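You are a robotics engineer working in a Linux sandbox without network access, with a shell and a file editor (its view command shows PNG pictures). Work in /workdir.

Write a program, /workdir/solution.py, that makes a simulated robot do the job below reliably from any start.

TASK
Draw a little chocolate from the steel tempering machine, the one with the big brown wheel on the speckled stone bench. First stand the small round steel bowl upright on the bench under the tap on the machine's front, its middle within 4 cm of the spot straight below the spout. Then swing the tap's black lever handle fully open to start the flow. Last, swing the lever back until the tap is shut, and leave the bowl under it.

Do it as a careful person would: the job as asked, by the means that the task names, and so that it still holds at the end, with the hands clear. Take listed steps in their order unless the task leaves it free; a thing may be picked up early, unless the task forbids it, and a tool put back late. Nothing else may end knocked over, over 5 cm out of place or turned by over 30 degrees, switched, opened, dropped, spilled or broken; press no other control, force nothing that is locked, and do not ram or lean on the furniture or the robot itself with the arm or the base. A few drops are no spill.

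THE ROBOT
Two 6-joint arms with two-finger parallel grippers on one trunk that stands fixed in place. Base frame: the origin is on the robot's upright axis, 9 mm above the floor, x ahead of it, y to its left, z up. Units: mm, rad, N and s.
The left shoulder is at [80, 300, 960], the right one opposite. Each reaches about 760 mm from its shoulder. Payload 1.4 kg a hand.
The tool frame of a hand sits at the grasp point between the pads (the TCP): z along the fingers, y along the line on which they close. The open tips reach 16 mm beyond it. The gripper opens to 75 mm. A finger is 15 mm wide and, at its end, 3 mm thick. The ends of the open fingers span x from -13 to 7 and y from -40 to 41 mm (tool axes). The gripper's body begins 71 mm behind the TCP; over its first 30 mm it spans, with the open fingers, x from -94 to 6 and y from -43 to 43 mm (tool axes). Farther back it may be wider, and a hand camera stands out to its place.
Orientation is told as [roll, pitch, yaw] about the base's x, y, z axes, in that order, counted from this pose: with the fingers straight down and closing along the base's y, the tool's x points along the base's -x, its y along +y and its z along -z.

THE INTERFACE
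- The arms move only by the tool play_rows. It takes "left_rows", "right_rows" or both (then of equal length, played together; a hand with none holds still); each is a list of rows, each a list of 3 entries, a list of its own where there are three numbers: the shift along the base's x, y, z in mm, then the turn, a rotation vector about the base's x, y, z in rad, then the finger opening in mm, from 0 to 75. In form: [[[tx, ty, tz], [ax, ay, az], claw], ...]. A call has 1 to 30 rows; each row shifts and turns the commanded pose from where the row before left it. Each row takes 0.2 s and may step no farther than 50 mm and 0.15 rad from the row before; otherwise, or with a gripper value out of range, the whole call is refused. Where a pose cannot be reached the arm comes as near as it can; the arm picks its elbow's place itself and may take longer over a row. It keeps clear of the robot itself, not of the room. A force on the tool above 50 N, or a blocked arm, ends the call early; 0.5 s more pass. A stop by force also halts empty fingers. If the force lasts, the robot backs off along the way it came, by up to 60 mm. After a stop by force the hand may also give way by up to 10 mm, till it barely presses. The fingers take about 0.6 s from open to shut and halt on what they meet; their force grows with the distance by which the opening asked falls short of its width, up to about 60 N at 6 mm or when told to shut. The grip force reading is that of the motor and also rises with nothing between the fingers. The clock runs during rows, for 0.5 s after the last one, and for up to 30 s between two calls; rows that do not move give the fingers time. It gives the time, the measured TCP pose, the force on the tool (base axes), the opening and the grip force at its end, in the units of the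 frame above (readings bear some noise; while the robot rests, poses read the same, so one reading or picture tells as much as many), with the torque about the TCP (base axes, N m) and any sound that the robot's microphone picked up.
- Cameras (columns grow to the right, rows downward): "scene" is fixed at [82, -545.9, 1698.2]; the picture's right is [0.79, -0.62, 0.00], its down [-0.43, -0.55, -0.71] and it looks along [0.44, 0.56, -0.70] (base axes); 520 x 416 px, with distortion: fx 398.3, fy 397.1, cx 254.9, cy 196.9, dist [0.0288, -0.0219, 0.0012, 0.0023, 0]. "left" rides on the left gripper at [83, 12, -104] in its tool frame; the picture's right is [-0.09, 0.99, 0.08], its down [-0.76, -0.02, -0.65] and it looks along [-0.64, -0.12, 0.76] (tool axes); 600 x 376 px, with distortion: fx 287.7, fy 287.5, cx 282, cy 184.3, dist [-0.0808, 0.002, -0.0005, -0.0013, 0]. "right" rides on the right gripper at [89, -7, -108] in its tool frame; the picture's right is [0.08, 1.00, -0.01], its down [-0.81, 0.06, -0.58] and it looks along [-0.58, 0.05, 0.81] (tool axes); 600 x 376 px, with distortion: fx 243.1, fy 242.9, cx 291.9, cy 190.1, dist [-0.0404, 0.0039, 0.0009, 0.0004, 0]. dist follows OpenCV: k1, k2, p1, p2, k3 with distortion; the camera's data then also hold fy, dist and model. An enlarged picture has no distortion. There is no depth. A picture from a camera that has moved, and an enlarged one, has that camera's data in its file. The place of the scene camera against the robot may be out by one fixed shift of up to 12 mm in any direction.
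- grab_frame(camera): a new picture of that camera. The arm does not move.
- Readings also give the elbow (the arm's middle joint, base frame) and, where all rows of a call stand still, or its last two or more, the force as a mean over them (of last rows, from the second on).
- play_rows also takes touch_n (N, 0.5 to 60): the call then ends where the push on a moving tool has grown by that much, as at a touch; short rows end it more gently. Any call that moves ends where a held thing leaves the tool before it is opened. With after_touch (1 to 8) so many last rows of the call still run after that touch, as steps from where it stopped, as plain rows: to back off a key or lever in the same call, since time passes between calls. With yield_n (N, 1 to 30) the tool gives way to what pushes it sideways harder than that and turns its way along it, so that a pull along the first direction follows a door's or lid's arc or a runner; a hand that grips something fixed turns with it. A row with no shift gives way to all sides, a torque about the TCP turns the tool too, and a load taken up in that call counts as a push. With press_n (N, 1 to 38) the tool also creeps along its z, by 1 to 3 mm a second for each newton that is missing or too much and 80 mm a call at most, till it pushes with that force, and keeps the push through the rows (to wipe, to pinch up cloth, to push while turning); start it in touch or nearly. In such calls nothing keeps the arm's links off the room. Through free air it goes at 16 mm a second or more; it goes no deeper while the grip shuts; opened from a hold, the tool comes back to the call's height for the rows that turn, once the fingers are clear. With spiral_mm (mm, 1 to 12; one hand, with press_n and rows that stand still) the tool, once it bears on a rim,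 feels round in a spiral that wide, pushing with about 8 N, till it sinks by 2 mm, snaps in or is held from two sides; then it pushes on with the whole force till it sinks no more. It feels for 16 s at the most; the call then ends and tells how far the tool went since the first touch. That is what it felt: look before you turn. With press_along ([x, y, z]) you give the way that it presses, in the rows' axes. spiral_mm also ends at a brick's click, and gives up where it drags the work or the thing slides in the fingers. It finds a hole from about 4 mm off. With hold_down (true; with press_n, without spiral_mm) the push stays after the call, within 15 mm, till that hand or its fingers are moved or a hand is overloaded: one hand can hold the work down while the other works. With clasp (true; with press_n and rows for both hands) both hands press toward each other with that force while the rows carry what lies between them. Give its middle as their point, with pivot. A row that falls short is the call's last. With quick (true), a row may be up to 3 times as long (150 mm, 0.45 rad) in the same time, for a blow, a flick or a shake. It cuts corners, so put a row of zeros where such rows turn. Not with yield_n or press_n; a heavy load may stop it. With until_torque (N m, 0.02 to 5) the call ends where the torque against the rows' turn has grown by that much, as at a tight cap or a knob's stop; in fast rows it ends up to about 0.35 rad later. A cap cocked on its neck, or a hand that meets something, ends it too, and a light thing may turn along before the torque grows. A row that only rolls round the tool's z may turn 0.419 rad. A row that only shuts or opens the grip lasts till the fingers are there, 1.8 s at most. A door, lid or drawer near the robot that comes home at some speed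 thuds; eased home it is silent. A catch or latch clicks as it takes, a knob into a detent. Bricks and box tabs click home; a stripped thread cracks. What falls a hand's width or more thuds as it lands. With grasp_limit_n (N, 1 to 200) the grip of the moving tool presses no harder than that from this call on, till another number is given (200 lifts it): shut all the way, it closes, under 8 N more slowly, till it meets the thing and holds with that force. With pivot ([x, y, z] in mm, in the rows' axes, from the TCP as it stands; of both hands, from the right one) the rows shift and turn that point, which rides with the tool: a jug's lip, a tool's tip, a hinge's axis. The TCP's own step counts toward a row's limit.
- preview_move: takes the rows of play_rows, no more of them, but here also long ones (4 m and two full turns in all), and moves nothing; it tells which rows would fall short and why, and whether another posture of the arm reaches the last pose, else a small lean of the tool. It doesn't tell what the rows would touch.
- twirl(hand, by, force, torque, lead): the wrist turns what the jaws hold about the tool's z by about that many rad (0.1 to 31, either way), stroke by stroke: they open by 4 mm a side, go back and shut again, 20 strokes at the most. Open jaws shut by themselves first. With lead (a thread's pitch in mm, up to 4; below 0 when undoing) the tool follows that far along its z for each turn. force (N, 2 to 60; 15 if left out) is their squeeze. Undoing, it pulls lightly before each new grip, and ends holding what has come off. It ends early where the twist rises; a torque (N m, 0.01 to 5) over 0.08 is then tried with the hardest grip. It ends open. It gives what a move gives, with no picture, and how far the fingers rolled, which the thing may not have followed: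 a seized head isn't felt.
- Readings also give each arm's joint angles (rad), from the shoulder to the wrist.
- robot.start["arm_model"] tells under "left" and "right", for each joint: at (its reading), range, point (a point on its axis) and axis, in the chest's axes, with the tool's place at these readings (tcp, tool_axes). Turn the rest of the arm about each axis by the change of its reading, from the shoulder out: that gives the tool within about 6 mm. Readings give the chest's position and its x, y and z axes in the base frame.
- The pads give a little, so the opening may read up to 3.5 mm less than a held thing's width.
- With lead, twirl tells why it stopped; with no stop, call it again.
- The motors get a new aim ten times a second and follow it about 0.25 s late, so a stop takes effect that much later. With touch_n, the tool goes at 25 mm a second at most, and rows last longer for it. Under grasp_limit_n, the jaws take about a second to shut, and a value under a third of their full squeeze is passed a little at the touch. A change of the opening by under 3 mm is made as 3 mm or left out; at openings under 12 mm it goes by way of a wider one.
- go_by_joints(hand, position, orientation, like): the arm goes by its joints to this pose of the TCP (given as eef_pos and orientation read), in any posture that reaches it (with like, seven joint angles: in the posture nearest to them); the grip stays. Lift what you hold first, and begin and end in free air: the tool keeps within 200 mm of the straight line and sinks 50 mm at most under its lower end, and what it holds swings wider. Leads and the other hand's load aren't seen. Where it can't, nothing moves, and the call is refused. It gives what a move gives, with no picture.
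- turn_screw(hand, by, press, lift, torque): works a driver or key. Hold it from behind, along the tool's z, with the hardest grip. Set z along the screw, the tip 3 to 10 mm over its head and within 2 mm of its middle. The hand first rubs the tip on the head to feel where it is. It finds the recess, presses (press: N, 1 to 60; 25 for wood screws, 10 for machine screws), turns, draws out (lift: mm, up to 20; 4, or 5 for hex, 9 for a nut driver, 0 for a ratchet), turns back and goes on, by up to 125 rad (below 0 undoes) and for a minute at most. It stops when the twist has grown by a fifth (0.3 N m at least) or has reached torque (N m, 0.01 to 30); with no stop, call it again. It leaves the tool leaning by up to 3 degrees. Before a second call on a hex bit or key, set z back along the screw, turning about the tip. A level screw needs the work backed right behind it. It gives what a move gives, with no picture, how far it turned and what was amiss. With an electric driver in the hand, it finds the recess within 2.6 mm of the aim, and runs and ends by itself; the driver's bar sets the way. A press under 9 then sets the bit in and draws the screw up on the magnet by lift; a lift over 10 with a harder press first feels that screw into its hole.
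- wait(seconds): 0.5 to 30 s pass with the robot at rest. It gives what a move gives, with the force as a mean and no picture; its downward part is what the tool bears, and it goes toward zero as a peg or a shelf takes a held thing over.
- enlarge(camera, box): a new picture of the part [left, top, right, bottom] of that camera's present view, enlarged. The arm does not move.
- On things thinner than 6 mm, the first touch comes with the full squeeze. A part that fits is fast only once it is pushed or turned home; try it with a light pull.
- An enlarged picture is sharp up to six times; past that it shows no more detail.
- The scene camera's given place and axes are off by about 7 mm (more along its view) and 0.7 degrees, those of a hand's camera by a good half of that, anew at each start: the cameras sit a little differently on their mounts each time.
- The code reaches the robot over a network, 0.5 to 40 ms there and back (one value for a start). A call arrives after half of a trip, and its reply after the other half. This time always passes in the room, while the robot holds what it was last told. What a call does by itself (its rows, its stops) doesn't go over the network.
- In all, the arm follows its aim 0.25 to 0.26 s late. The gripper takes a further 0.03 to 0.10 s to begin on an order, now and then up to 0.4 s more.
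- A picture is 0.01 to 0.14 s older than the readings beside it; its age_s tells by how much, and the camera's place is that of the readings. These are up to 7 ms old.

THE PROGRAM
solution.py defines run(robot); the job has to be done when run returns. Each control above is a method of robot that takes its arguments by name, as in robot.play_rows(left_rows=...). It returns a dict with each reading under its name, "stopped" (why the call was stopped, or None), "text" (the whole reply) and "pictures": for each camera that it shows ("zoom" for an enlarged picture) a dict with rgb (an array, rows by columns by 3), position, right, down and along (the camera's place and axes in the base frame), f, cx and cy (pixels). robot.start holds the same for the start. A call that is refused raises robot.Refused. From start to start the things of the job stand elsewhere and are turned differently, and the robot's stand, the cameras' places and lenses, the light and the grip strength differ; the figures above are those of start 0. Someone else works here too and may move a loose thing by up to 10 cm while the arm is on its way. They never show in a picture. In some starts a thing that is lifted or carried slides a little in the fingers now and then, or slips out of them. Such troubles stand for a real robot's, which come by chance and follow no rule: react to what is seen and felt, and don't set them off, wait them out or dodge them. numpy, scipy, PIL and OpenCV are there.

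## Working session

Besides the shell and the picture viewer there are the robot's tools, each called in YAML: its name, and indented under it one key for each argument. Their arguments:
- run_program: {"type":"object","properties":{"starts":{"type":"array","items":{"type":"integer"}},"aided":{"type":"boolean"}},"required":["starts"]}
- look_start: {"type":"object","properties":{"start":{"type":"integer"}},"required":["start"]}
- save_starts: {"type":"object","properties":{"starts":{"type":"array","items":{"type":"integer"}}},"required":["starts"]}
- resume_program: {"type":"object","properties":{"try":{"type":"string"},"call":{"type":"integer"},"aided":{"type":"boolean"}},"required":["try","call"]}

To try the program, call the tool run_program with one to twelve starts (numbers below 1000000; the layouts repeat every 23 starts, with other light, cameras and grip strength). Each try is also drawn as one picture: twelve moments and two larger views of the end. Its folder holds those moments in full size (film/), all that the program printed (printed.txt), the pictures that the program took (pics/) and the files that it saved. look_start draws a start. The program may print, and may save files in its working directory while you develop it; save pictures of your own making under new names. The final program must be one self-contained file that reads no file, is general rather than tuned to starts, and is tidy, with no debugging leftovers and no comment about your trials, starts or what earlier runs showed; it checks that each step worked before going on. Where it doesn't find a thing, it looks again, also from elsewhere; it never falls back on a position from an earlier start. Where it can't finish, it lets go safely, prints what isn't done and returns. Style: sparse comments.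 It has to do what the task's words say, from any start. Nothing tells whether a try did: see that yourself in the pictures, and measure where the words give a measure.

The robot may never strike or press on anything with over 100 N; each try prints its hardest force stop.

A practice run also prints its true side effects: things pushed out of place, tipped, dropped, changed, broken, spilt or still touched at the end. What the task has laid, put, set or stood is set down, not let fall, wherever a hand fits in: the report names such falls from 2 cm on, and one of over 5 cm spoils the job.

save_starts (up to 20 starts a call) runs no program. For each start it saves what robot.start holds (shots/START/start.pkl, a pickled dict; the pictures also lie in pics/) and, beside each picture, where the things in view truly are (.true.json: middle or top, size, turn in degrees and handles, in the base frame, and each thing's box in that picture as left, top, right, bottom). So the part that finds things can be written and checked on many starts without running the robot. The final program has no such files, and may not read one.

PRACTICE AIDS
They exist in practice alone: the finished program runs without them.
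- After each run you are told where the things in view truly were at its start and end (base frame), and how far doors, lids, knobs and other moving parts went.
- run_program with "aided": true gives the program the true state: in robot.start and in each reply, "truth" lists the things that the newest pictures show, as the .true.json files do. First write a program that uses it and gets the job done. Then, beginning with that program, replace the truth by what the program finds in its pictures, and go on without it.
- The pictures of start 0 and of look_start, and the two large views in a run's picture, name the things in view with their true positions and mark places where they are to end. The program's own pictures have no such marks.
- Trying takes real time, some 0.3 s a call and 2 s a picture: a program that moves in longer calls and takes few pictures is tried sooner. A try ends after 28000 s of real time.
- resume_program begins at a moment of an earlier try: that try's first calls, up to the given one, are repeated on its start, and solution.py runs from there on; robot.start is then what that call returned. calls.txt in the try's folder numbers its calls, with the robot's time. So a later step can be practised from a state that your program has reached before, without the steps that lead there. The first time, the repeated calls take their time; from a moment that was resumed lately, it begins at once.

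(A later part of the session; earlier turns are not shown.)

```bash
cd /workdir && cat src/0_head.py src/a_kin.py src/b_view.py src/c_bench.py
```

```text
"""Stands the steel bowl under the tempering machine's tap, opens the tap fully and shuts it again."""
from itertools import product

import cv2
import numpy as np
from scipy import ndimage
from scipy.optimize import least_squares, minimize
from scipy.sparse import coo_matrix
from scipy.sparse.csgraph import dijkstra
from scipy.spatial import cKDTree
from scipy.spatial.transform import Rotation as Rot

UP = np.array([0.0, 0.0, 1.0])
DOWN_POSE = np.diag([-1.0, 1.0, -1.0])
SIDE = {"left": 1.0, "right": -1.0}
UPPER, FORE, BEND, WRIST, HAND, OFFSET = 264.0, 252.3, 0.2407, 74.1, 166.2, 44.0
LIMITS = np.array([[-2.5, 2.5], [-1.536, 2.059], [0.42, 3.054], [-1.536, 1.536], [-1.536, 1.536], [-2.059, 2.059]])
FLAW = np.repeat([0.04, 0.04, 3.0, 0.005], 3)  # likely errors of the joints, and of the camera's place and turn
RAISED = np.array([0.0, 0.0, 1.62, 1.48, 0.0, 0.0])
PARKED = np.array([0.0, -0.4, 1.1, 1.48, 0.0, 0.0])
BENCH_GUESS, TALLEST, SIDE_WALL = 910.0, 260.0, 490.0
WALL, LIFT, GAPE = 0.2, 26.0, 50.0  # slope of the bowl's wall, carrying height, opening of the fingers
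OPEN, STAND_OFF, BITE = 0.87, 75.0, 5.0  # the lever's swing; how far before it the hand pauses, and beyond it grips
FINGER = ((-3, 2, 10, 8), (-8, 4, -8, 12), (-14, 8, -32, 20), (-22, 10, -56, 28), (-60, 5, -62, 25))


class Trouble(Exception):
    pass


def unit(v):
    v = np.asarray(v, float)
    return v / np.maximum(np.linalg.norm(v, axis=-1, keepdims=True), 1e-9)


def turn(rotvec):
    return Rot.from_rotvec(rotvec).as_matrix()


def rotvec(R):
    return Rot.from_matrix(R).as_rotvec()


def dot(a, b):
    return np.sum(a * b, axis=-1)


def arm_base(hand):
    return np.array([60.0, 300.0 * SIDE[hand], 960.0])


def heading(a):
    return np.stack([np.cos(a), np.sin(a), np.zeros_like(a)], -1)


def forward(hand, q):
    """TCP place and axes for joints (swing, shoulder, elbow, wrist pitch, wrist yaw, roll)."""
    out = heading(q[..., 0])
    lean, elbow, pitch, yaw, roll = (q[..., k, None] for k in range(1, 6))
    side = np.cross(UP, out)
    upper, fore, d = (np.sin(a) * out + np.cos(a) * UP for a in (lean, lean + elbow - BEND, lean + elbow + pitch))
    z = np.cos(yaw) * d + np.sin(yaw) * side
    x0 = np.cross(side, d)
    x = np.cos(roll) * x0 + np.sin(roll) * np.cross(z, x0)
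    p = arm_base(hand) + 20 * out + UPPER * upper + FORE * fore + WRIST * d + HAND * z + OFFSET * x
    return p, np.stack([x, np.cross(z, x), z], -1)


def inverse(hand, p, R, offsets=0.0):
    """Joints, their least distance from a limit (below 0: out of reach) and the link ends."""
    x, z = R[..., 0], R[..., 2]
    base = arm_base(hand)
    w5 = p - OFFSET * x - HAND * z
    swing = np.arctan2(w5[..., 1] - base[1], w5[..., 0] - base[0])
    out = heading(swing)
    side = np.cross(UP, out)
    yaw = np.arcsin(np.clip(dot(z, side), -1, 1))
    d = unit(z - dot(z, side)[..., None] * side)
    w4 = w5 - WRIST * d
    shoulder = base + 20 * out
    r, h = dot(w4 - shoulder, out), w4[..., 2] - base[2]
    span = np.hypot(r, h)
    fold = np.arccos(np.clip((span**2 - UPPER**2 - FORE**2) / (2 * UPPER * FORE), -1, 1))
    lean = np.arctan2(r, h) - np.arctan2(FORE * np.sin(fold), UPPER + FORE * np.cos(fold))
    pitch = np.pi / 2 - np.arctan2(d[..., 2], dot(d, out))
    x0 = np.cross(side, d)
    roll = np.arctan2(dot(np.cross(x0, x), z), dot(x0, x))
    q = np.stack([swing, lean, fold + BEND, pitch - lean - fold - BEND, yaw, roll], -1) - offsets
    margin = np.minimum(q - LIMITS[:, 0], LIMITS[:, 1] - q).min(-1)
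    margin = np.min([margin, fold - 0.15, (dot(w5 - base, out) - 60) / 200], 0)
    elbow = shoulder + UPPER * (np.sin(lean)[..., None] * out + np.cos(lean)[..., None] * UP)
    return q, margin, (shoulder, elbow, w4, w5)


def pose_of(r, hand):
    return np.array(r[hand + "_eef_pos"], float), Rot.from_euler("xyz", r[hand + "_orientation"]).as_matrix() @ DOWN_POSE


def balls(hand, p, R, opening, eye):
    """Spheres (centres, radii) that cover the arm, beginning at the fingertips."""
    o = opening / 2
    rigid = [(x, s * (o + y), z, r) for x, y, z, r in FINGER for s in (1, -1)]
    rigid += [(x, y, -86, 34) for x in (-20, -68) for y in (20, -20)] + [(-44, 0, -125, 36), (-44, 0, -166, 38)]
    rigid += [(*eye, 22), (*(eye * 0.7 + [0, 0, -36]), 12), (*(eye * 0.35 + [0, 0, -78]), 12)]
    rigid = np.array(rigid, float)
    _, _, (shoulder, elbow, w4, w5) = inverse(hand, p, R)
    under = unit(np.cross(np.cross(UP, w5 - arm_base(hand)), w5 - w4))
    links = [(w5 - 65 * under, 42), (w4, 45), (elbow, 50)]
    links += [(elbow + k * (end - elbow), r) for end, r in ((w4, 34), (shoulder, 42)) for k in (0.25, 0.5, 0.75)]
    centres = np.concatenate([p[..., None, :] + rigid[:, :3] @ np.swapaxes(R, -1, -2), np.stack([c for c, _ in links], -2)], -2)
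    return centres, np.r_[rigid[:, 3], [r for _, r in links]]


def blur(image, sigma):
    return cv2.GaussianBlur(image, (0, 0), sigma)


def disc(radius):
    return cv2.getStructuringElement(cv2.MORPH_ELLIPSE, (2 * radius + 1, 2 * radius + 1))


def sample(image, uv):
    return ndimage.map_coordinates(image, [uv[..., 1], uv[..., 0]], np.float32, order=1)


class View:
    """An undistorted picture with its camera; the columns of R are right, down and along."""

    def __init__(self, rgb, f, centre, p, R):
        self.rgb, self.f, self.centre, self.p, self.R = rgb, f, np.asarray(centre, float), p, R
        self.read = (p, R)
        self.clear = np.ones(rgb.shape[:2], np.uint8)
        self.arm = self.joints = None

    @classmethod
    def of(cls, pic):
        R = np.stack([pic["right"], pic["down"], pic["along"]], 1)
        return cls(pic["rgb"], pic["f"], (pic["cx"], pic["cy"]), np.array(pic["position"], float), turn(rotvec(R)))

    def project(self, P):
        d = (P - self.p) @ self.R
        uv = self.centre + self.f * d[..., :2] / np.maximum(d[..., 2:], 1.0)
        return np.where(d[..., 2:] > 1.0, uv, -1e4)

    def on_level(self, uv, z):
        d = (uv - self.centre) / self.f
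        d = np.concatenate([d, np.ones_like(d[..., :1])], -1) @ self.R.T
        return self.p + d * (z - self.p[2]) / np.minimum(d[..., 2:], -1e-3)

    def shade(self):
        return np.log(self.rgb.mean(2, dtype=np.float32) + 12)

    def hide(self, corners):
        if ((corners - self.p) @ self.R[:, 2]).min() > 2:
            cv2.fillConvexPoly(self.clear, cv2.convexHull(self.project(corners).astype(np.int32)), 0)

    def hide_gripper(self, p, R, opening):
        self.hide(p + np.array(list(product((-94, 8), (-45, 45), (-69, -112)))) @ R.T)
        cuts = ((-8, 4, 4, 18), (-16, 7, 10, -10), (-50, 8, 25, -46), (-94, 8, 27, -72))
        for s in (1, -1):
            self.hide(p + np.array([(x, s * (opening / 2 + y), z) for *xs, thick, z in cuts for x in xs for y in (-2, thick)]) @ R.T)

    def hide_balls(self, centres, radii):
        t = np.linspace(0, 2 * np.pi, 16)[:, None]
        for c, r in zip(centres, radii):
            a = unit(np.cross(c - self.p, self.R[:, 0]))
            self.hide(c + (r + 12) * (np.cos(t) * a + np.sin(t) * np.cross(unit(c - self.p), a)))


def mosaic(robot, camera, tiles=3):
    """The camera's whole view, pieced together from enlarged parts."""
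    h, w = robot.start["pictures"][camera]["rgb"].shape[:2]
    parts = []
    for i, j in product(range(tiles), repeat=2):
        box = np.clip(np.array([j * w, i * h, (j + 1) * w, (i + 1) * h]) / tiles + [-3, -3, 3, 3], 0, [w, h, w, h])
        parts.append(View.of(robot.enlarge(camera=camera, box=box.tolist())["pictures"]["zoom"]))
    f = min(v.f for v in parts) * 1.1
    spans = [np.array([-v.centre, v.rgb.shape[1::-1] - v.centre - 1]) * f / v.f for v in parts]
    low, high = np.min(spans, (0, 1)), np.max(spans, (0, 1))
    size = tuple((high - low).astype(int))
    total, weight = np.zeros(size[::-1] + (3,), np.float32), np.zeros(size[::-1], np.float32)
    for v, span in zip(parts, spans):
        A = np.c_[np.eye(2) * f / v.f, span[0] - low]
        fade = cv2.warpAffine(np.outer(*map(np.bartlett, v.rgb.shape[:2])).astype(np.float32), A, size)
        total += fade[..., None] * cv2.warpAffine(v.rgb, A, size, flags=cv2.INTER_CUBIC, borderMode=cv2.BORDER_REPLICATE)
        weight += fade
    view = View((total / np.maximum(weight, 1e-9)[..., None] + 0.5).astype(np.uint8), f, -low, parts[-1].p, parts[-1].R)
    view.clear = (weight > 0).astype(np.uint8)
    return view


class Sheet:
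    """A level grid along the bench: rows run away from the robot, columns to its left."""

    def __init__(self, yaw, z, deep=(330, 1030), wide=(-640, 640), cell=1.25):
        self.yaw, self.z, self.cell = yaw, z, cell
        self.inward, self.left = heading(yaw), heading(yaw + np.pi / 2)
        self.origin = deep[0] * self.inward + wide[0] * self.left + z * UP
        self.size = (int((wide[1] - wide[0]) / cell), int((deep[1] - deep[0]) / cell))

    def points(self, uv):
        return self.origin + self.cell * (uv[..., :1] * self.left + uv[..., 1:] * self.inward)

    def cells(self, P):
        return (P - self.origin) @ np.stack([self.left, self.inward], 1) / self.cell

    def warp(self, view, image):
        K = np.array([[view.f, 0, view.centre[0]], [0, view.f, view.centre[1]], [0, 0, 1]])
        H = K @ view.R.T @ np.stack([self.left * self.cell, self.inward * self.cell, self.origin - view.p], 1)
        flat = cv2.warpPerspective(image, H, self.size, flags=cv2.INTER_LINEAR | cv2.WARP_INVERSE_MAP)
        flat[np.add.outer(H[2, 1] * np.arange(self.size[1]), H[2, 0] * np.arange(self.size[0])) + H[2, 2] < 1] = 0
        return flat

    def grain(self, view, scales=(1.0, 4.0, 5.0)):
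        """The fine pattern of the bench as seen from above, and its strength."""
        fine, coarse, patch = np.array(scales) / self.cell
        shade = self.warp(view, view.shade())
        band = (blur(shade, fine) - blur(shade, coarse)) * cv2.erode(self.warp(view, view.clear), disc(4))
        strength = np.sqrt(blur(band**2, patch))
        return band / (strength + 0.02), strength


def speckled(grain, cell):
    """Where the pattern is strong in every direction."""
    gx, gy = (cv2.Sobel(grain, cv2.CV_32F, k, 1 - k, scale=0.125 / cell) for k in (1, 0))
    xx, yy, xy = (blur(m, 5.0 / cell) for m in (gx * gx, gy * gy, gx * gy))
    weakest = (xx + yy) / 2 - np.hypot((xx - yy) / 2, xy)
    return cv2.morphologyEx((weakest > 0.025).astype(np.uint8), cv2.MORPH_OPEN, disc(int(16 / cell)))


def rough_yaw(scene):
    """The way from the robot to the nearest edge of the speckled bench."""
    sheet = Sheet(0.0, BENCH_GUESS, (-200, 1100), (-950, 950), 1.5)
    grain, strength = sheet.grain(scene)
    mask = cv2.morphologyEx(speckled(grain, sheet.cell) & (strength > 0.035), cv2.MORPH_OPEN, disc(20))
    count, labels, stats, _ = cv2.connectedComponentsWithStats(mask)
    if count < 2:
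        return None
    top = (labels == 1 + stats[1:, 4].argmax()).astype(np.uint8)
    ys, xs = np.nonzero(top > cv2.erode(top, disc(1)))
    real = cv2.erode(sheet.warp(scene, scene.clear), disc(12))[ys, xs] > 0
    yaws = np.radians(np.arange(-70.0, 71.0))
    depth = sheet.points(np.stack([xs, ys], 1)) @ heading(yaws).T
    nearest = depth.min(0)
    straight = (depth[real] < nearest + 12).sum(0)
    return yaws[np.argmax(straight + 2 * np.minimum(nearest, 300) + 0.2 * nearest)]


def to_bytes(grain):
    return np.clip(128 + 55 * grain, 0, 255).astype(np.uint8)


def features(grain, mask):
    smooth = np.abs(blur(grain, 1.5))
    ys, xs = np.nonzero((smooth == cv2.dilate(smooth, disc(4))) & (mask > 0))
    if len(xs) < 20:
        return None
    keys, marks = cv2.SIFT_create().compute(to_bytes(grain), [cv2.KeyPoint(float(x), float(y), 4.0, 0.0) for x, y in zip(xs, ys)])
    return np.array([k.pt for k in keys]), unit(marks - marks.mean(0)).astype(np.float32)


def match(a, b):
    """Pairs of like speckles in two patterns that may lie far apart."""
    if a is None or b is None:
        return None
    likeness = a[1] @ b[1].T
    best = likeness.argmax(1)
    mine = np.arange(len(best))
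    good = mine[(likeness.argmax(0)[best] == mine) & (np.linalg.norm(a[0] - b[0][best], axis=1) < 300)]
    good = good[np.argsort(-likeness[good, best[good]])[:1200]]
    if len(good) < 25:
        return None
    pa, pb = a[0][good], b[0][best[good]]
    joint = np.c_[pa / 40, (pb - pa) / 10]
    backed = cKDTree(joint).query_ball_point(joint, 1.0, return_length=True) >= 3
    if backed.sum() < 25:
        return None
    pa, pb = pa[backed], pb[backed]
    H, inside = cv2.findHomography(pa, pb, cv2.RANSAC, 2.0, maxIters=4000)
    if H is None or inside.sum() < 25:
        return None
    return pa[inside.ravel() > 0], pb[inside.ravel() > 0]


def track(a, b):
    """Sub-pixel pairs between two patterns that nearly coincide."""
    alike = blur(blur(a, 1.0) * blur(b, 1.0), 6.0) > 0.12
    ys, xs = np.nonzero(alike[8::16, 8::16])
    if len(xs) < 12:
        return None
    pa = np.stack([xs, ys], 1).astype(np.float32) * 16 + 8
    pb, found, _ = cv2.calcOpticalFlowPyrLK(to_bytes(a), to_bytes(b), pa, None, winSize=(19, 19), maxLevel=0)
    good = (found.ravel() > 0) & (np.linalg.norm(pa - pb, axis=1) < 2.5)
    return (pa[good], pb[good]) if good.sum() >= 12 else None


def adjust(free, fixed, links, z):
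    """Fits the free views' poses, the arms' errors and at first the bench's height so that linked pixels meet on the bench."""
    arms = list({v.arm.hand: v.arm for v in free if v.arm}.values())
    before = [(v.p, v.R) for v in free]

    def misfit(x):
        level = z if fixed else z + 10 * x[0]
        errors = [x[:1] / 50, x[1 + 6 * len(free):]]
        for arm, flaw in zip(arms, errors[1].reshape(-1, 12)):
            arm.flaw = flaw * FLAW
        for v, (p, R), d in zip(free, before, x[1:].reshape(-1, 6)):
            v.p, v.R = p + 10 * d[:3], turn(0.03 * d[3:]) @ R
        for v in free + [v for v in fixed if v.arm in arms]:
            p, R = v.arm.camera_pose(v.joints) if v.arm else v.read
            mm, rad = (2.0, 0.008) if v.arm else (7.0, 0.01)
            errors += [(v.p - p) / mm, rotvec(v.R @ R.T) / rad]
        for a, b, ua, ub in links:
            gap = (a.on_level(ua, level) - b.on_level(ub, level))[:, :2].ravel()
            gap *= (a.read[0][2] - z) / (a.p[2] - level) / 0.7
            errors.append(gap / (1 + gap**2 / 4) ** 0.25)
        return np.concatenate(errors)

    x = np.concatenate([np.zeros(1 + 6 * len(free))] + [arm.flaw / FLAW for arm in arms])
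    fit = least_squares(misfit, x, method="lm", max_nfev=30 * len(x), xtol=1e-4, ftol=1e-4)
    misfit(fit.x)
    return z if fixed else z + 10 * fit.x[0]


class Frame:
    """Coordinates on the bench: inward, to the left and above its top."""

    def __init__(self, yaw, edge, z):
        self.yaw, self.edge, self.z = yaw, edge, z
        self.inward, self.left = heading(yaw), heading(yaw + np.pi / 2)
        self.axes = np.array([self.inward, self.left, UP])

    def grid(self, *ticks):
        return np.stack(np.meshgrid(*ticks, indexing="ij"), -1) @ self.axes + self.z * UP

    def local(self, P):
        return (P - self.z * UP) @ self.axes.T


class Bench:
    """The speckled top. Its pattern tells where each picture was taken and where nothing stands."""

    def __init__(self, yaw):
        self.sheet = Sheet(yaw, BENCH_GUESS)
        self.views, self.top = [], np.zeros(self.sheet.size[::-1], np.uint8)

    def add(self, views):
        """Places the new views against the known ones and returns those that could be placed."""
        for v in views:
            if v.arm:
                v.p, v.R = v.arm.camera_pose(v.joints)
        for fine in (False, True) if self.views else (False, False, True):
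            for v in views:
                v.grain = self.sheet.grain(v)[0]
                v.marks = features(v.grain, speckled(v.grain, self.sheet.cell))
            links = []
            for k, a in enumerate(views):
                for b in self.views[:7] + views[:k]:
                    pair = track(a.grain, b.grain) if fine else match(a.marks, b.marks)
                    if pair:
                        pa, pb = (self.sheet.points(p[::1 + len(p) // 120]) for p in pair)
                        links.append((a, b, a.project(pa), b.project(pb)))
            if not links:
                return []
            self.sheet = Sheet(self.sheet.yaw, adjust(views, self.views, links, self.sheet.z))
        for v in views:
            v.grain = self.sheet.grain(v)[0]
        self.mark_bare(views)
        views = [v for v in views if v.bare.sum() * self.sheet.cell**2 > 6000]
        self.views = self.views[:7] + self.views[7:][-7:] + views
        self.top = np.max([self.top] + [v.bare for v in views], 0)
        return views

    def mark_bare(self, views):
        """Notes for each view where it shows the same speckles as some other view."""
        patch = 5.0 / self.sheet.cell
        for v in views:
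            v.band = self.sheet.grain(v, (1.5, 3.5, 3.0))[0]
            v.power = np.sqrt(blur(v.band**2, patch) + 0.01)
            v.seen = cv2.erode(self.sheet.warp(v, v.clear), disc(6))
        ground = self.sheet.points(np.stack(np.meshgrid(*(np.linspace(0, n, 64) for n in self.sheet.size)), -1))
        for v in views:
            alike = 0 * v.band
            for o in self.views + views:
                apart = cv2.resize(np.linalg.norm(unit(ground - v.p) - unit(ground - o.p), axis=-1), self.sheet.size) > 0.2
                alike = np.maximum(alike, apart * blur(v.band * o.band, patch) / (v.power * o.power))
            bare = cv2.morphologyEx((alike > 0.75).astype(np.uint8), cv2.MORPH_OPEN, disc(4))
            v.bare = ndimage.binary_propagation(cv2.erode(bare, disc(12)), mask=bare).astype(np.uint8)

    def behind(self, view, P):
        """The cells of the sheet that lie behind the points as the view sees them."""
        drop = np.maximum(view.p[2] - P[..., 2:], 1.0)
        return self.sheet.cells(view.p + (P - view.p) * (view.p[2] - self.sheet.z) / drop)

    def frame(self):
        """Axes square to the bench's front edge."""
        xs = np.flatnonzero(self.top.any(0))
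        yaws = self.sheet.yaw + np.radians(np.arange(-25, 25, 0.2))
        depth = np.sort(self.sheet.points(np.c_[xs, self.top.argmax(0)[xs]]) @ heading(yaws).T, 0)
        half = len(xs) // 2
        i, k = np.unravel_index(np.argmin(depth[half:] - depth[:-half]), depth[half:].shape)
        return Frame(yaws[k], depth[i + half // 2, k], self.sheet.z)
```

```bash
cd /workdir && cat src/d_find.py src/e_room.py
```

```text
def darkness(views, P, along=UP):
    """How much the points look, from all views, as if they lay in a thin black bar."""
    total, count = np.zeros(P.shape[:-1]), np.ones(P.shape[:-1])
    for v in views:
        shade = blur(v.shade(), 1.5)
        across = unit(np.cross(P - v.p, along))
        left, a, b, right = (sample(shade, v.project(P + d * across)) for d in (-15, -3, 3, 15))
        seen = sample(cv2.erode(v.clear, np.ones((31, 31)), borderValue=0), v.project(P))
        total += seen * np.tanh((np.minimum(left, right) - (a + b) / 2) / 0.5)
        count += seen
    return total / count


class Tap:
    """The tap's parts, in proportion to the height of its lever's top."""

    def __init__(self, frame, top):
        self.frame, self.top, self.height = frame, top, top[2] - frame.z
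        self.length = 0.25 * self.height
        self.pivot = top - self.length * UP
        self.spot = top - self.height * (UP + 0.036 * frame.inward)

    def lever(self, angle):
        angle = np.asarray(angle)[..., None]
        return np.cos(angle) * UP - np.sin(angle) * self.frame.inward

    def angle_of(self, p, R):
        deep, _, high = self.frame.axes @ (p - BITE * R[:, 2] - self.pivot)
        return np.arctan2(-deep, high)

    def state(self, views):
        """The lever's angle as the views show it, and how plainly a stream runs below the spout."""
        angles = np.arange(-0.2, OPEN + 0.2, 0.02)
        ways = self.lever(angles)[:, None]
        reach = np.linspace(0.3, 1.3, 21)
        bar = darkness(views, self.pivot + self.length * reach[:, None] * ways, ways) @ np.sign(1.02 - reach)
        stream = darkness(views, self.spot + self.height * np.linspace(0.32, 0.48, 12)[:, None] * UP)
        return np.average(angles, weights=np.maximum(bar - bar.max() + 1, 0)), stream.mean()


def find_tap(views, frame):
    """The tap, known by its upright black lever."""
    grid = frame.grid(frame.edge + np.arange(110, 270, 4.0), np.arange(-380, 340, 3.0), np.arange(140, 350, 6.0))
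    score = ndimage.uniform_filter1d(darkness(views, grid), 9, axis=2, mode="constant")
    middle = grid[np.unravel_index(score.argmax(), score.shape)]
    bar = middle + np.arange(-20.0, 21.0, 4.0)[:, None] * UP
    shifts = np.array(list(product(np.arange(-8.0, 8.5), np.arange(-8.0, 8.5), [0.0])))
    score = darkness(views, shifts[:, None] + bar).mean(1)
    middle = middle + np.average(shifts, 0, np.maximum(score - score.max() + 0.1, 0))
    rise = np.arange(0.0, 90.0)
    profile = darkness(views, middle + rise[:, None] * UP)
    top = middle + rise[np.argmax(np.cumsum(profile - score.max() / 2))] * UP
    return Tap(frame, top) if score.max() > 0.45 else None


class Bowl:
    PROFILE = np.array([(0.0, 0.45), (0.1, 0.62), (0.25, 0.75), (0.5, 0.88), (0.75, 0.95), (1.0, 1.0)])

    def __init__(self, foot, radius, height):
        self.foot, self.radius, self.height = foot, radius, height

    def grip(self, foot, way, tilt, flip):
        """The tool's pose that pinches the wall on the given side, leaning along the rim."""
        out = heading(way)
        wall, normal = -np.cos(WALL) * UP - np.sin(WALL) * out, np.cos(WALL) * out - np.sin(WALL) * UP
        y, z = flip * normal, np.cos(tilt) * wall - flip * np.sin(tilt) * np.cross(UP, out)
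        return foot + self.height * UP + (self.radius - 3) * out + 16 * wall, np.stack([np.cross(y, z), y, z], -1)

    def outline(self, view, ways):
        """The edge of what the bowl hides of the bench from the view, in each of the level directions."""
        rise, radius = self.PROFILE.T * [[self.height], [self.radius]]
        spread = 1 / (1 - rise / max(view.p[2] - self.foot[..., 2].flat[0], 1.2 * self.height))
        reach = self.foot - view.p
        k = np.argmax(((reach @ ways.T)[..., None] + radius) * spread, -1)
        return view.p + (reach[..., None, :] + radius[k, None] * ways) * spread[k, None]


def outline_fit(bench, views, bowl, gap):
    """The share of the outline with bare bench outside and none inside."""
    ways = heading(np.linspace(0, 2 * np.pi, 40, endpoint=False))
    total, count = 0.0, 0.0
    for v in views:
        outline = bowl.outline(v, ways)
        inner, outer = (bench.sheet.cells(outline + d * ways) for d in (2.5 - gap, 2.5 + gap))
        weight = sample(v.seen, inner) * sample(v.seen, outer)
        inside = sample(v.bare, inner)
        weight *= np.maximum(sample(bench.top, outer), inside)
        total, count = total + np.mean(weight * (sample(v.bare, outer) - inside), -1), count + weight.mean(-1)
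    return total / (count + 0.25)


def rim_fit(views, bowl):
    """How well the pictures' edges run along the rim."""
    ways = heading(np.linspace(0, 2 * np.pi, 120, endpoint=False))
    total, count = 0.0, 30.0
    for v in views:
        uv = v.project(bowl.foot + bowl.height * UP + bowl.radius * ways)
        along = unit(np.roll(uv, 1, 0) - np.roll(uv, -1, 0))
        seen = sample(v.clear, uv)
        total += seen @ (sample(v.edges[0], uv) * (along[:, 1]**2 - along[:, 0]**2) - sample(v.edges[1], uv) * 2 * along[:, 0] * along[:, 1])
        count += seen.sum()
    return total / count


def edge_ways(view, z):
    """The direction of the picture's edges, as cosine and sine of the doubled angle."""
    size = np.clip(0.45 * view.f / max(view.p[2] - z, 100), 1.0, 4.0)
    shade = blur(view.shade(), size)
    gx, gy = (cv2.Sobel(shade, cv2.CV_32F, k, 1 - k, scale=size / 8) for k in (1, 0))
    power = blur(gx * gx + gy * gy, 1.5 * size) + 0.02**2
    return blur(gx * gx - gy * gy, 1.5 * size) / power, blur(2 * gx * gy, 1.5 * size) / power


def fit_bowl(bench, views, guess, known_size=False):
    def shaped(x):
        return Bowl(guess.foot + [x[0], x[1], 0], guess.radius + x[2], guess.height + x[3])

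    def misfit(x, weight):
        bowl = shaped(x)
        outline = np.mean([outline_fit(bench, views, bowl, gap) for gap in (3.0, 6.0, 9.0)])
        odd = x[2:] @ x[2:] / 20 if known_size else (bowl.height / bowl.radius - 1.03) ** 2
        return odd - outline - weight * rim_fit(views, bowl)

    x = np.zeros(4)
    for weight in (0.0, 2.0):
        x = minimize(misfit, x, (weight,), "Nelder-Mead", options=dict(initial_simplex=x + 3.5 * np.eye(5, 4), xatol=0.2, fatol=0.01)).x
    return shaped(x)


def find_bowl(bench, views, frame):
    """The upright bowl, known by its outline against the bench and by its round rim."""
    places = frame.grid(frame.edge + np.arange(0, 420, 5.0), np.arange(-600, 600, 5.0), [0.0]).reshape(-1, 3)
    places = places[np.max([sample(v.bare, bench.sheet.cells(places)) for v in views], 0) < 0.5]
    radii = (50.0, 56.0, 62.0, 68.0)
    scores = np.array([outline_fit(bench, views, Bowl(places, r, 1.03 * r), 9.0) for r in radii])
    for _ in range(8):
        k, i = np.unravel_index(scores.argmax(), scores.shape)
        scores[:, np.linalg.norm(places - places[i], axis=1) < 40] = -1
        bowl = fit_bowl(bench, views, Bowl(places[i], radii[k], 1.03 * radii[k]))
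        if rim_fit(views, bowl) > 0.45 and 46 < bowl.radius < 76 and 0.8 < bowl.height / bowl.radius < 1.3:
            return bowl
    return None


def heights(bench, views, ground, bowl):
    """How high something other than the bowl may stand on each of the given points of the bench."""
    cells = bench.sheet.cells(ground)
    ways = heading(np.linspace(0, 2 * np.pi, 40))
    shown, shaded = 0, 0
    for v in views:
        shadow = cv2.fillConvexPoly(0 * v.seen, bench.sheet.cells(bowl.outline(v, ways) + 18 * ways).astype(np.int32), 1)
        shown, shaded = shown + sample(v.seen & (1 - shadow), cells), shaded + sample(shadow, cells)
    taken = ((shown > 1.5) | (shaded < 0.5)) & (np.linalg.norm(ground - bowl.foot, axis=-1) > bowl.radius + 10)
    height = np.zeros(taken.shape)
    sure = [cv2.erode(v.bare, disc(5)) for v in views]
    for z in np.arange(0.0, TALLEST, 10.0):
        taken[taken] = np.max([sample(bare, bench.behind(v, ground[taken] + z * UP)) for v, bare in zip(views, sure)], 0) < 0.5
        height[taken] = z + 10
    height[height <= np.where(shaded > 0.5, 30, 10)] = 0
    return np.minimum(1.2 * ndimage.grey_dilation(ndimage.grey_opening(height, 3), 3), TALLEST)


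def crowding(gap):
    return np.maximum(35 - gap, 0) ** 2 / 150 + np.maximum(12 - gap, 0) ** 2 / 4


class Room:
    """Distances to the bench, the machine and the other things."""

    CELL = np.array([5.0, 5.0, 10.0])

    def __init__(self, bench, views, tap, bowl):
        self.frame, self.bowl = tap.frame, bowl
        deep, wide, high = self.frame.local(tap.top)
        self.corner = np.array([self.frame.edge - 220, -630.0, 0.0])
        ticks = [np.arange(*span) for span in zip(self.corner, (deep + 90, 560, 400), self.CELL)]
        n, l, z = np.ix_(*ticks)
        height = heights(bench, views, self.frame.grid(*ticks[:2], [0.0])[:, :, 0], bowl)
        things = (z < height[..., None]) & (n > self.frame.edge + 8)
        machine = n > deep + 0.22 * high
        dials = (n > deep + 0.14 * high) & (np.abs(l - wide - 0.8 * high) < 0.3 * high) & (z < 0.5 * high)
        spout = (n > deep - 22) & (np.abs(l - wide) < 18) & (z > 0.52 * high) & (z < high + 5)
        solid = things | machine | dials | spout | (l > SIDE_WALL)
        self.field = self.distances(solid, self.CELL)
        self.floor = self.distances(solid[..., ticks[2] < LIFT + bowl.height + 10].any(-1), self.CELL[:2])

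    @staticmethod
    def distances(solid, cell):
        return ndimage.distance_transform_edt(~solid, cell) - ndimage.distance_transform_edt(solid, cell)

    def look_up(self, field, P):
        cells = (self.frame.local(P) - self.corner) / self.CELL
        return ndimage.map_coordinates(field, np.moveaxis(cells, -1, 0)[:field.ndim], order=1, mode="nearest")

    def bowl_gap(self, foot):
        return self.look_up(self.floor, foot) - self.bowl.radius

    def arm_gap(self, arm, p, R, opening, lowest=-8.0, fingers=True):
        centres, radii = balls(arm.hand, p, R, opening, arm.eye[0])
        n, _, z = np.moveaxis(self.frame.local(centres), -1, 0)
        gap = np.minimum(self.look_up(self.field, centres), np.maximum(self.frame.edge - 45 - n, z - lowest))
        return (gap - radii)[..., 0 if fingers else 8:].min(-1)

    def strain(self, arm, p, R, *how):
        """The cost of poses that are near things or near the end of the arm's reach."""
        margin = arm.solve(p, R)[1]
        cost = np.full(margin.shape, np.inf)
        fine = margin > 0.04
        if fine.any():
            cost[fine] = crowding(self.arm_gap(arm, p[fine], R[fine], *how)) + 200 * np.maximum(0.3 - margin[fine], 0) ** 2
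        return cost

    def route(self, arm, goal):
        """A posture on the way to the goal that keeps the empty arm clear."""
        start = arm.joints()
        middle = (start + goal) / 2
        via = middle + np.random.default_rng(0).normal(size=(400, 6)) * np.linspace(0, 0.6, 400)[:, None]
        share = np.linspace(0, 1, 16)[:, None, None]
        cost = 0
        for end in (start, goal):
            q = via + share * (end - via)
            p, R = forward(arm.hand, q + arm.flaw[:6])
            gap = self.arm_gap(arm, p, R, GAPE, self.bowl.height - 20)
            cramped = (inverse(arm.hand, *forward(arm.hand, q))[1] < 0.03) | (p[..., 0] < 120)
            cost += np.linalg.norm(end - via, axis=1) * np.mean(1 + crowding(gap - 20) + 500 * cramped, 0)
        return via[np.argmin(cost)]


def above(p, R, share=1.0):
    return p + share * (32 * UP - 62 * R[..., 2]), R


def plan_carry(room, arms, tap):
    """The first stretch of the cheapest way to the tap, on which the bowl may be set down and taken anew."""
    frame, bowl = room.frame, room.bowl
    start, goal = frame.local(bowl.foot), frame.local(tap.spot) - [12, 0, 0]
    spans = ((frame.edge - 100, max(start[0], goal[0]) + 20), (min(start[1], goal[1]) - 60, max(start[1], goal[1]) + 60))
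    ticks = [np.union1d(g + 14 * np.arange((a - g) // 14, (b - g) / 14), [s]) for (a, b), s, g in zip(spans, start, goal)]
    feet = frame.grid(*ticks, [0.0])
    ways = np.linspace(0, 2 * np.pi, 36, endpoint=False)
    holds = list(product(arms, (-0.3, 0.0, 0.3, 0.55, 0.75, 0.9), (1, -1)))
    brink = np.clip((frame.edge + 55 - ticks[0]) / 10, 0, 5)[:, None, None]
    tight = crowding(room.bowl_gap(feet) + 5) + brink
    carry, take = (np.empty((len(holds),) + feet.shape[:2] + ways.shape) for _ in range(2))
    for k, (arm, tilt, flip) in enumerate(holds):
        p, R = bowl.grip(feet, ways, tilt, flip)
        R = np.broadcast_to(R, p.shape + (3,))
        carry[k] = 1 + tight + room.strain(arm, p + LIFT * UP, R, 6.0)
        fine = np.isfinite(carry[k])
        take[k] = np.inf
        take[k][fine] = 400 + 60 * abs(tilt - 0.3) + sum(60 * room.strain(arm, *above(p[fine], R[fine], share), GAPE) for share in (0, 1))

    node = np.arange(carry.size).reshape(carry.shape)
    rest = carry.size + np.arange(feet[..., 0].size).reshape(feet.shape[:3])
    source, sink = rest[np.searchsorted(ticks[0], start[0]), np.searchsorted(ticks[1], start[1]), 0], rest.max() + 1
    miss = np.linalg.norm(feet - tap.spot, axis=-1)
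    edges = [(node, rest, take + np.where(rest == source, 0, 60 * tight + 1000 * brink)),
             (rest, sink, np.where((miss < 27) & (rest != source), 1.5 * miss**2 + 1, np.inf)),
             (node, np.roll(node, 1, 3), 6 * (carry + np.roll(carry, 1, 3)))]
    lo, hi, whole = slice(None, -1), slice(1, None), slice(None)
    for a, b in (((lo, whole), (hi, whole)), ((whole, lo), (whole, hi)), ((lo, lo), (hi, hi)), ((lo, hi), (hi, lo))):
        length = np.linalg.norm(feet[a] - feet[b], axis=-1) + 0.1
        edges.append((node[(whole, *a)], node[(whole, *b)], length * (carry[(whole, *a)] + carry[(whole, *b)]) / 2))
    a, b, cost = (np.concatenate(part) for part in zip(*([np.broadcast_to(x, e[2].shape)[np.isfinite(e[2])] for x in e] for e in edges)))
    total, towards = dijkstra(coo_matrix((cost, (a, b)), (sink + 1, sink + 1)).tocsr(), False, sink, True)
    if not np.isfinite(total[source]):
        raise Trouble("no arm can bring the bowl to the tap")

    path = [towards[source]]
    while towards[path[-1]] < carry.size:
        path.append(towards[path[-1]])
    k, i, j, w = np.unravel_index(path, carry.shape)
    way = np.c_[feet[i, j, 0], np.unwrap(ways[w])]
    for _ in range(2):
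        way[1:-1] = (way[:-2] + 2 * way[1:-1] + way[2:]) / 4
    arm, tilt, flip = holds[k[0]]
    room.note = (total[source], tilt, flip, way)  #DEBUG
    return arm, list(zip(*bowl.grip(way[:, :3], way[:, 3], tilt, flip)))


def before(p, R):
    return p - STAND_OFF * R[..., 2], R


def lever_pose(tap, angle, pitch, skew, follow):
    """The tool's pose that pinches the lever at the given angle."""
    lever = tap.lever(angle)
    dip = np.asarray(pitch - follow * np.clip(angle, 0, OPEN))[..., None]
    z = np.cos(dip) * heading(tap.frame.yaw + skew) - np.sin(dip) * UP
    y = unit(np.cross(lever, z))
    return tap.pivot + 0.8 * tap.length * lever + BITE * z, np.stack([np.cross(y, z), y, z], -1)


def plan_lever(room, arms, tap):
    best = (np.inf, None, None)
    for arm, *hold in product(arms, np.arange(-0.15, 0.7, 0.15), np.arange(-0.6, 0.61, 0.15), (0.25, 0.5, 0.75)):
        pitch, skew, follow = hold
        if pitch - follow * OPEN > -0.4:
            p, R = lever_pose(tap, np.array([0.0, -0.2, 0.0, OPEN / 2, OPEN + 0.3]), *hold)
            p[0] -= STAND_OFF * R[0, :, 2]
            cost = room.strain(arm, p, R, GAPE, room.bowl.height, False).mean() + 8 * skew**2 + abs(pitch - 0.3) + abs(follow - 0.5)
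            best = min(best, (cost, arm, hold), key=lambda option: option[0])
    if best[1] is None:
        raise Trouble("no arm can reach the lever")
    room.note = best  #DEBUG
    return best[1:]
```

```bash
cd /workdir && cat src/f_arm.py src/g_job.py; ls runs | tail -30; ls tmp
```

```text
class Arm:
    """p and R are the pose last commanded, as the motors count; flaw and drift lead from there to the true pose."""

    def __init__(self, robot, hand):
        self.robot, self.hand, self.reply = robot, hand, robot.start
        self.p, self.R = self.read()
        self.opening = 75.0
        self.lens = View.of(robot.start["pictures"][hand])
        self.eye = (self.R.T @ (self.lens.p - self.p), self.R.T @ self.lens.R)
        self.flaw, self.drift = np.zeros(12), np.zeros(3)

    def read(self):
        return pose_of(self.reply, self.hand)

    def width(self):
        return self.reply[self.hand + "_opening"]

    def force(self):
        return np.array(self.reply[self.hand + "_force"])

    def joints(self):
        return inverse(self.hand, self.p, self.R)[0]

    def pose(self):
        p, R = forward(self.hand, inverse(self.hand, *self.read())[0] + self.flaw[:6])
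        return p + self.drift, R

    def solve(self, p, R):
        return inverse(self.hand, p - self.drift, R, self.flaw[:6])[:2]

    def camera_pose(self, q):
        p, R = forward(self.hand, q + self.flaw[:6])
        return p + R @ (self.eye[0] + self.flaw[6:9]), R @ turn(self.flaw[9:]) @ self.eye[1]

    def play(self, poses, step, opening=None):
        """Plays the poses and tells whether the arm got through them."""
        if opening is not None:
            self.opening = float(opening)
        rows = []
        for p, R in poses:
            shift, twist = p - self.p, rotvec(R @ self.R.T)
            n = int(max(1, np.ceil(np.linalg.norm(shift) / step), np.ceil(np.linalg.norm(twist) / 0.145)))
            rows += [[(shift / n).tolist(), (twist / n).tolist(), self.opening]] * n
            self.p, self.R = p, R
        for i in range(0, len(rows), 30):
            self.reply = self.robot.play_rows(**{self.hand + "_rows": rows[i:i + 30]})
            if self.reply["stopped"] or "out of reach" in self.reply["text"]:
                self.p, self.R = self.read()
                return False
        return True

    def swing(self, *goals, opening=None):
        start, poses = self.joints(), []
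        for q in goals:
            n = 1 + int(np.linalg.norm(q - start) / 0.12)
            poses += zip(*forward(self.hand, np.linspace(start, q, n + 1)[1:]))
            start = q
        return self.play(poses + poses[-1:], 48.0, opening)

    def move(self, poses, step=15.0):
        return self.play([forward(self.hand, self.solve(p, R)[0]) for p, R in poses], step)

    def settle(self, p, R, step=12.0):
        """Goes to the pose and makes up for what friction holds the arm back."""
        lag = np.zeros(3)
        for _ in range(3):
            if not self.move([(p + lag, R)], step):
                return False
            if np.linalg.norm(p - self.pose()[0]) < 2.5:
                break
            lag = np.clip(lag + p - self.pose()[0], -12, 12)
        return True

    def ease(self):
        """Takes most of the push off what the hand bears on."""
        p, R = self.read()
        self.play([(p + 0.4 * (self.p - p), R)], 20.0)

    def fingers(self, opening):
        self.play([(self.p, self.R)] * 3, 1.0, opening)
        return self.width()

    def travel(self, room, q, opening):
        return self.swing(room.route(self, q), q, opening=opening)

    def high_postures(self, yaw, targets):
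        """Postures well above the bench, each with its camera's place and which of the targets that takes in."""
        h, w = self.lens.rgb.shape[:2]
        for swing, bend, roll in product(np.arange(-1.2, 1.21, 0.2), np.arange(-1.2, 1.21, 0.2), (-1.95, -1.55, 1.55, 1.95)):
            q = np.array([swing, -0.12, 0.7, 1.48, bend, roll])
            p, R = forward(self.hand, q + self.flaw[:6])
            view = View(self.lens.rgb[:1, :1], self.lens.f, self.lens.centre, *self.camera_pose(q))
            ends = np.array([p, view.p])
            bounds = np.array([heading(yaw), heading(yaw + np.pi / 2), [0, -SIDE[self.hand], 0], [-1, 0, 0]])
            if (ends @ bounds.T < [480, SIDE_WALL - 40, -20, -30]).all():
                uv, tip = view.project(targets), view.project(p + 16 * R[:, 2])
                inside = np.minimum(uv, [w, min(h, tip[1] + 0.35 * view.f)] - uv).min(-1)
                inside = np.minimum(inside, np.abs(uv[:, 0] - tip[0]) - 0.8 * (uv[:, 1] - tip[1]))
                yield q, view.p, np.clip(inside / 30, 0, 1)

    def lookouts(self, yaw, count):
        """High postures that between them take in the bench and the tap."""
        frame = Frame(yaw, 0.0, BENCH_GUESS)
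        targets = np.r_[frame.grid((470, 570, 670, 770), np.linspace(-330, 510, 13), (-60, 70)).reshape(-1, 3),
                        frame.grid([680], np.linspace(-200, 150, 8), (120, 210, 300, 390)).reshape(-1, 3)]
        options, chosen = list(self.high_postures(yaw, targets)), []

        def gain(option):
            _, eye, seen = option
            new = np.prod([1 - s * np.interp(np.linalg.norm(eye - e), [0, 300], [0.95, 0.5]) for _, e, s in chosen], 0)
            return np.sum(seen * new / np.linalg.norm(targets - eye, axis=1))

        for _ in range(count):
            chosen.append(max(options, key=gain))
        return [q for q, _, _ in chosen]

    def watch_posture(self, tap, worker, ready):
        """A high posture, clear of the other arm, that shows the tap and the bowl from the side."""
        targets = tap.spot + np.array(list(product((-70, 50), (-60, 60), (30, tap.height)))) @ tap.frame.axes
        centres, radii = balls(worker.hand, *forward(worker.hand, np.linspace(PARKED, ready, 6)), GAPE, worker.eye[0])

        def worth(option):
            q, eye, seen = option
            mine, sizes = balls(self.hand, *forward(self.hand, q), 0, self.eye[0])
            gap = np.min(np.linalg.norm(centres[:, :, None] - mine, axis=-1) - radii[:, None] - sizes)
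            sight = tap.pivot - eye
            return seen.mean() + 400 * abs(sight @ tap.frame.left) / (sight @ sight) - max(150 - gap, 0) / 40

        return max(self.high_postures(tap.frame.yaw, targets), key=worth)[0]


class Job:
    def __init__(self, robot):
        self.robot = robot
        self.arms = [Arm(robot, hand) for hand in SIDE]
        self.bench = self.tap = self.bowl = self.room = None
        self.missed = np.zeros(3)
        self.placed = self.opened = False
        self.shut = True

    def snap(self, holder=None):
        return self.without_robot(mosaic(self.robot, holder.hand if holder else "scene"), holder)

    def glance(self, view):
        """A quick new picture of the tap from a camera that hasn't moved since the view was placed."""
        camera = view.arm.hand if view.arm else "scene"
        lens = View.of(self.robot.start["pictures"][camera])
        lens.p, lens.R = view.p, view.R
        uv = lens.project(self.tap.spot + np.array(list(product((-90, 90), (-90, 90), (0, self.tap.height + 40)))))
        size = np.array(lens.rgb.shape[1::-1])
        box = np.r_[np.clip(uv.min(0) - 15, 0, size - 100), np.clip(uv.max(0) + 15, 100, size)]
        part = View.of(self.robot.enlarge(camera=camera, box=box.tolist())["pictures"]["zoom"])
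        part.p, part.R = view.p, view.R
        return self.without_robot(part, view.arm)

    def without_robot(self, view, holder):
        for arm in self.arms:
            if arm is holder:
                R = view.R @ arm.eye[1].T
                p = view.p - R @ arm.eye[0]
                view.arm, view.joints = arm, inverse(arm.hand, p, R)[0]
                view.hide_gripper(p, R, arm.width())
            else:
                view.hide_balls(*balls(arm.hand, *arm.pose(), arm.width(), arm.eye[0]))
        return view

    def place_views(self, views):
        views = self.bench.add(views)
        for v in views:
            v.edges = edge_ways(v, self.bench.sheet.z)
        return views

    def raise_arms(self):
        for arm in self.arms:
            keep = arm.joints() * [1, 0, 0, 0, 0, 1]
            arm.swing(RAISED + keep, PARKED + keep, PARKED, opening=0)

    def park(self, arm):
        arm.drift = np.zeros(3)
        if not any(arm.travel(self.room, PARKED, arm.opening) for _ in range(3)):
            raise Trouble(f"the {arm.hand} arm can't get back")

    def survey(self):
        """Finds the bench, the tap, the bowl and what stands near; looks from other places if that fails."""
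        for attempt in range(4):
            views = [self.snap()]
            if self.tap is None:
                yaw = rough_yaw(views[0])
                self.bench = Bench((0.0, 0.0, 0.7, -0.7)[attempt] if yaw is None or attempt > 1 else yaw)
            for arm in self.arms:
                postures = arm.lookouts(self.tap.frame.yaw if self.tap else self.bench.sheet.yaw, 3 + 2 * attempt)[-4:]
                for q in sorted(postures, key=lambda q: q[5]):
                    arm.swing(q, opening=0)
                    views.append(self.snap(arm))
                arm.swing(PARKED)
            views = self.place_views(views)
            if len(views) > 2:
                self.tap = self.tap or find_tap(views, self.bench.frame())
                self.bowl = self.tap and find_bowl(self.bench, views, self.tap.frame)
                if self.bowl:
                    self.room = Room(self.bench, views, self.tap, self.bowl)
                    return
        raise Trouble("the bowl isn't to be seen" if self.tap else "the tap isn't to be seen")

    def bowl_shift(self, views):
        """The small error of the bowl's place; None if it is gone from there, unless it has proved to be merely hidden."""
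        bowl = fit_bowl(self.bench, views, self.bowl, True)
        shift = bowl.foot - self.bowl.foot
        print("close", len(views), shift, [round(float(rim_fit([v], bowl)), 2) for v in views])  #DEBUG
        if any(rim_fit([v], bowl) > 0.42 for v in views):
            return shift if np.linalg.norm(shift) < 8 else None
        hidden = np.linalg.norm(self.missed - self.bowl.foot) < 5
        self.missed = self.bowl.foot
        return np.zeros(3) if hidden else None

    def carry(self):
        """Brings the bowl one stretch nearer to the tap, or leaves it where it is if it has moved or slips."""
        arm, poses = plan_carry(self.room, self.arms, self.tap)
        print("plan", arm.hand, np.round(self.room.note[:3], 2), self.room.note[3][[0, -1]])  #DEBUG
        if arm.travel(self.room, arm.solve(*above(*poses[0]))[0], GAPE):
            views = self.place_views([self.snap(), self.snap(arm)])
            if views and views[-1].arm:
                arm.drift = views[-1].p - arm.camera_pose(views[-1].joints)[0]
            shift = self.bowl_shift(views)
            if shift is not None:
                poses = [(p + shift * k, R) for (p, R), k in zip(poses, np.linspace(1, 0, len(poses)))]
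                held = arm.settle(*above(*poses[0], 0.7)) and arm.settle(*poses[0]) and 0.8 < arm.fingers(0) < 15
                if held:
                    arm.move([(p + LIFT * UP, R) for p, R in poses], 14.0)
                    p, R = arm.pose()
                    if arm.width() > 0.8:
                        arm.settle(*(poses[-1] if np.linalg.norm((p - poses[-1][0])[:2]) < 15 else (np.r_[p[:2], poses[0][0][2]], R)), 8.0)
                arm.fingers(GAPE - 10)
                arm.move([above(*arm.pose())])
        self.park(arm)

    def place_bowl(self):
        for _ in range(9):
            self.survey()
            self.placed = np.linalg.norm(self.bowl.foot - self.tap.spot) < 30
            print("bowl", self.tap.frame.axes @ (self.bowl.foot - self.tap.spot), self.bowl.radius, self.bowl.height)  #DEBUG
            if self.placed:
                return
            self.carry()
        raise Trouble("the bowl didn't come to stand under the tap")

    def swing_lever(self, arm, hold, end):
        """Swings the held lever to one end, and tells whether it was felt to stop there."""
        tap, way = self.tap, 1 if end else -1
        angles = np.linspace(tap.angle_of(*arm.pose()), end, 5)[1:]
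        poses = list(zip(*lever_pose(tap, angles, *hold)))
        (p, R), onward = poses[-1], way * tap.lever(end + np.pi / 2)
        for beyond in range(10, 60, 5):
            last = arm.pose()[0]
            free = arm.move(poses + [(p + beyond * onward, R)], 16.0)
            there = way * (tap.angle_of(*arm.pose()) - end) > -0.2
            print("   lever", beyond, round(float(np.degrees(tap.angle_of(*arm.pose()))), 1), round(float(arm.force() @ onward)))  #DEBUG
            if not free or -arm.force() @ onward > 42 or there and (arm.pose()[0] - last) @ onward < 1.5:
                return there and arm.width() > 8
            poses = []
        return False

    def draw(self):
        """Opens the tap fully and shuts it, unless the bowl has been moved meanwhile."""
        tap = self.tap
        arm, hold = plan_lever(self.room, self.arms, tap)
        print("lever", arm.hand, np.round(hold, 2))  #DEBUG
        other = next(a for a in self.arms if a is not arm)
        ready = arm.solve(*before(*lever_pose(tap, 0.0, *hold)))[0]
        other.swing(other.watch_posture(tap, arm, ready))
        if arm.travel(self.room, ready, GAPE):
            views = self.place_views([self.snap(), self.snap(other)])
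            if self.bowl_shift(views) is not None:
                self.work_lever(arm, hold, views)
        self.park(arm)
        other.swing(PARKED)

    def work_lever(self, arm, hold, views):
        tap, angle = self.tap, 0.0
        upright, dry = tap.state([self.glance(v) for v in views])
        for attempt in range(5):
            home, pouring = False, []
            pose = lever_pose(tap, angle, *hold)
            if arm.settle(*before(*pose)) and arm.settle(*pose) and 8 < arm.fingers(0) < 28:
                if self.shut:
                    self.shut = False
                    self.opened = self.swing_lever(arm, hold, OPEN)
                    pouring = [self.glance(v) for v in views]
                home = arm.width() > 8 and self.swing_lever(arm, hold, 0.0)
                arm.ease()
            arm.fingers(GAPE)
            arm.move([before(*arm.pose())], 25.0)
            angle, stream = np.subtract(tap.state([self.glance(v) for v in views]), (upright, dry))
            print("tap", self.opened, home, np.round([upright, dry, *tap.state(pouring), angle, stream], 2).tolist())  #DEBUG
            self.shut = (home or self.shut) and angle < 0.12 and stream < 0.25
            if self.shut:
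                return
            angle = np.clip(angle, 0, OPEN)
        raise Trouble("the lever didn't go back")

    def do(self):
        self.raise_arms()
        for _ in range(5):
            self.place_bowl()
            if self.opened:
                return
            self.draw()
        raise Trouble("the lever didn't swing fully open")
010_start12
010_start13
010_start14
010_start23
010_start27
010_start3
010_start5
010_start8
010_start9
011_start15
011_start16
011_start17
011_start18
011_start19
011_start2
011_start20
011_start21
011_start22
011_start6
011_start7
012_start1
012_start21
012_start23
012_start3
013_start17
013_start18
013_start2
013_start27
013_start6
013_start8
__pycache__
a.png
b.png
common.py
m.png
m0.png
m1.png
m2.png
m3.png
mont.py
reg
reg.py
reg2
reg2.py
tile.py
truth.pkl
v1.py
v2.py
v3.py
v4.py
v5.py
w1.py
w10.py
w2.py
w3.py
w4.py
w5.py
w6.py
w7.py
w8.py
w9.py
```

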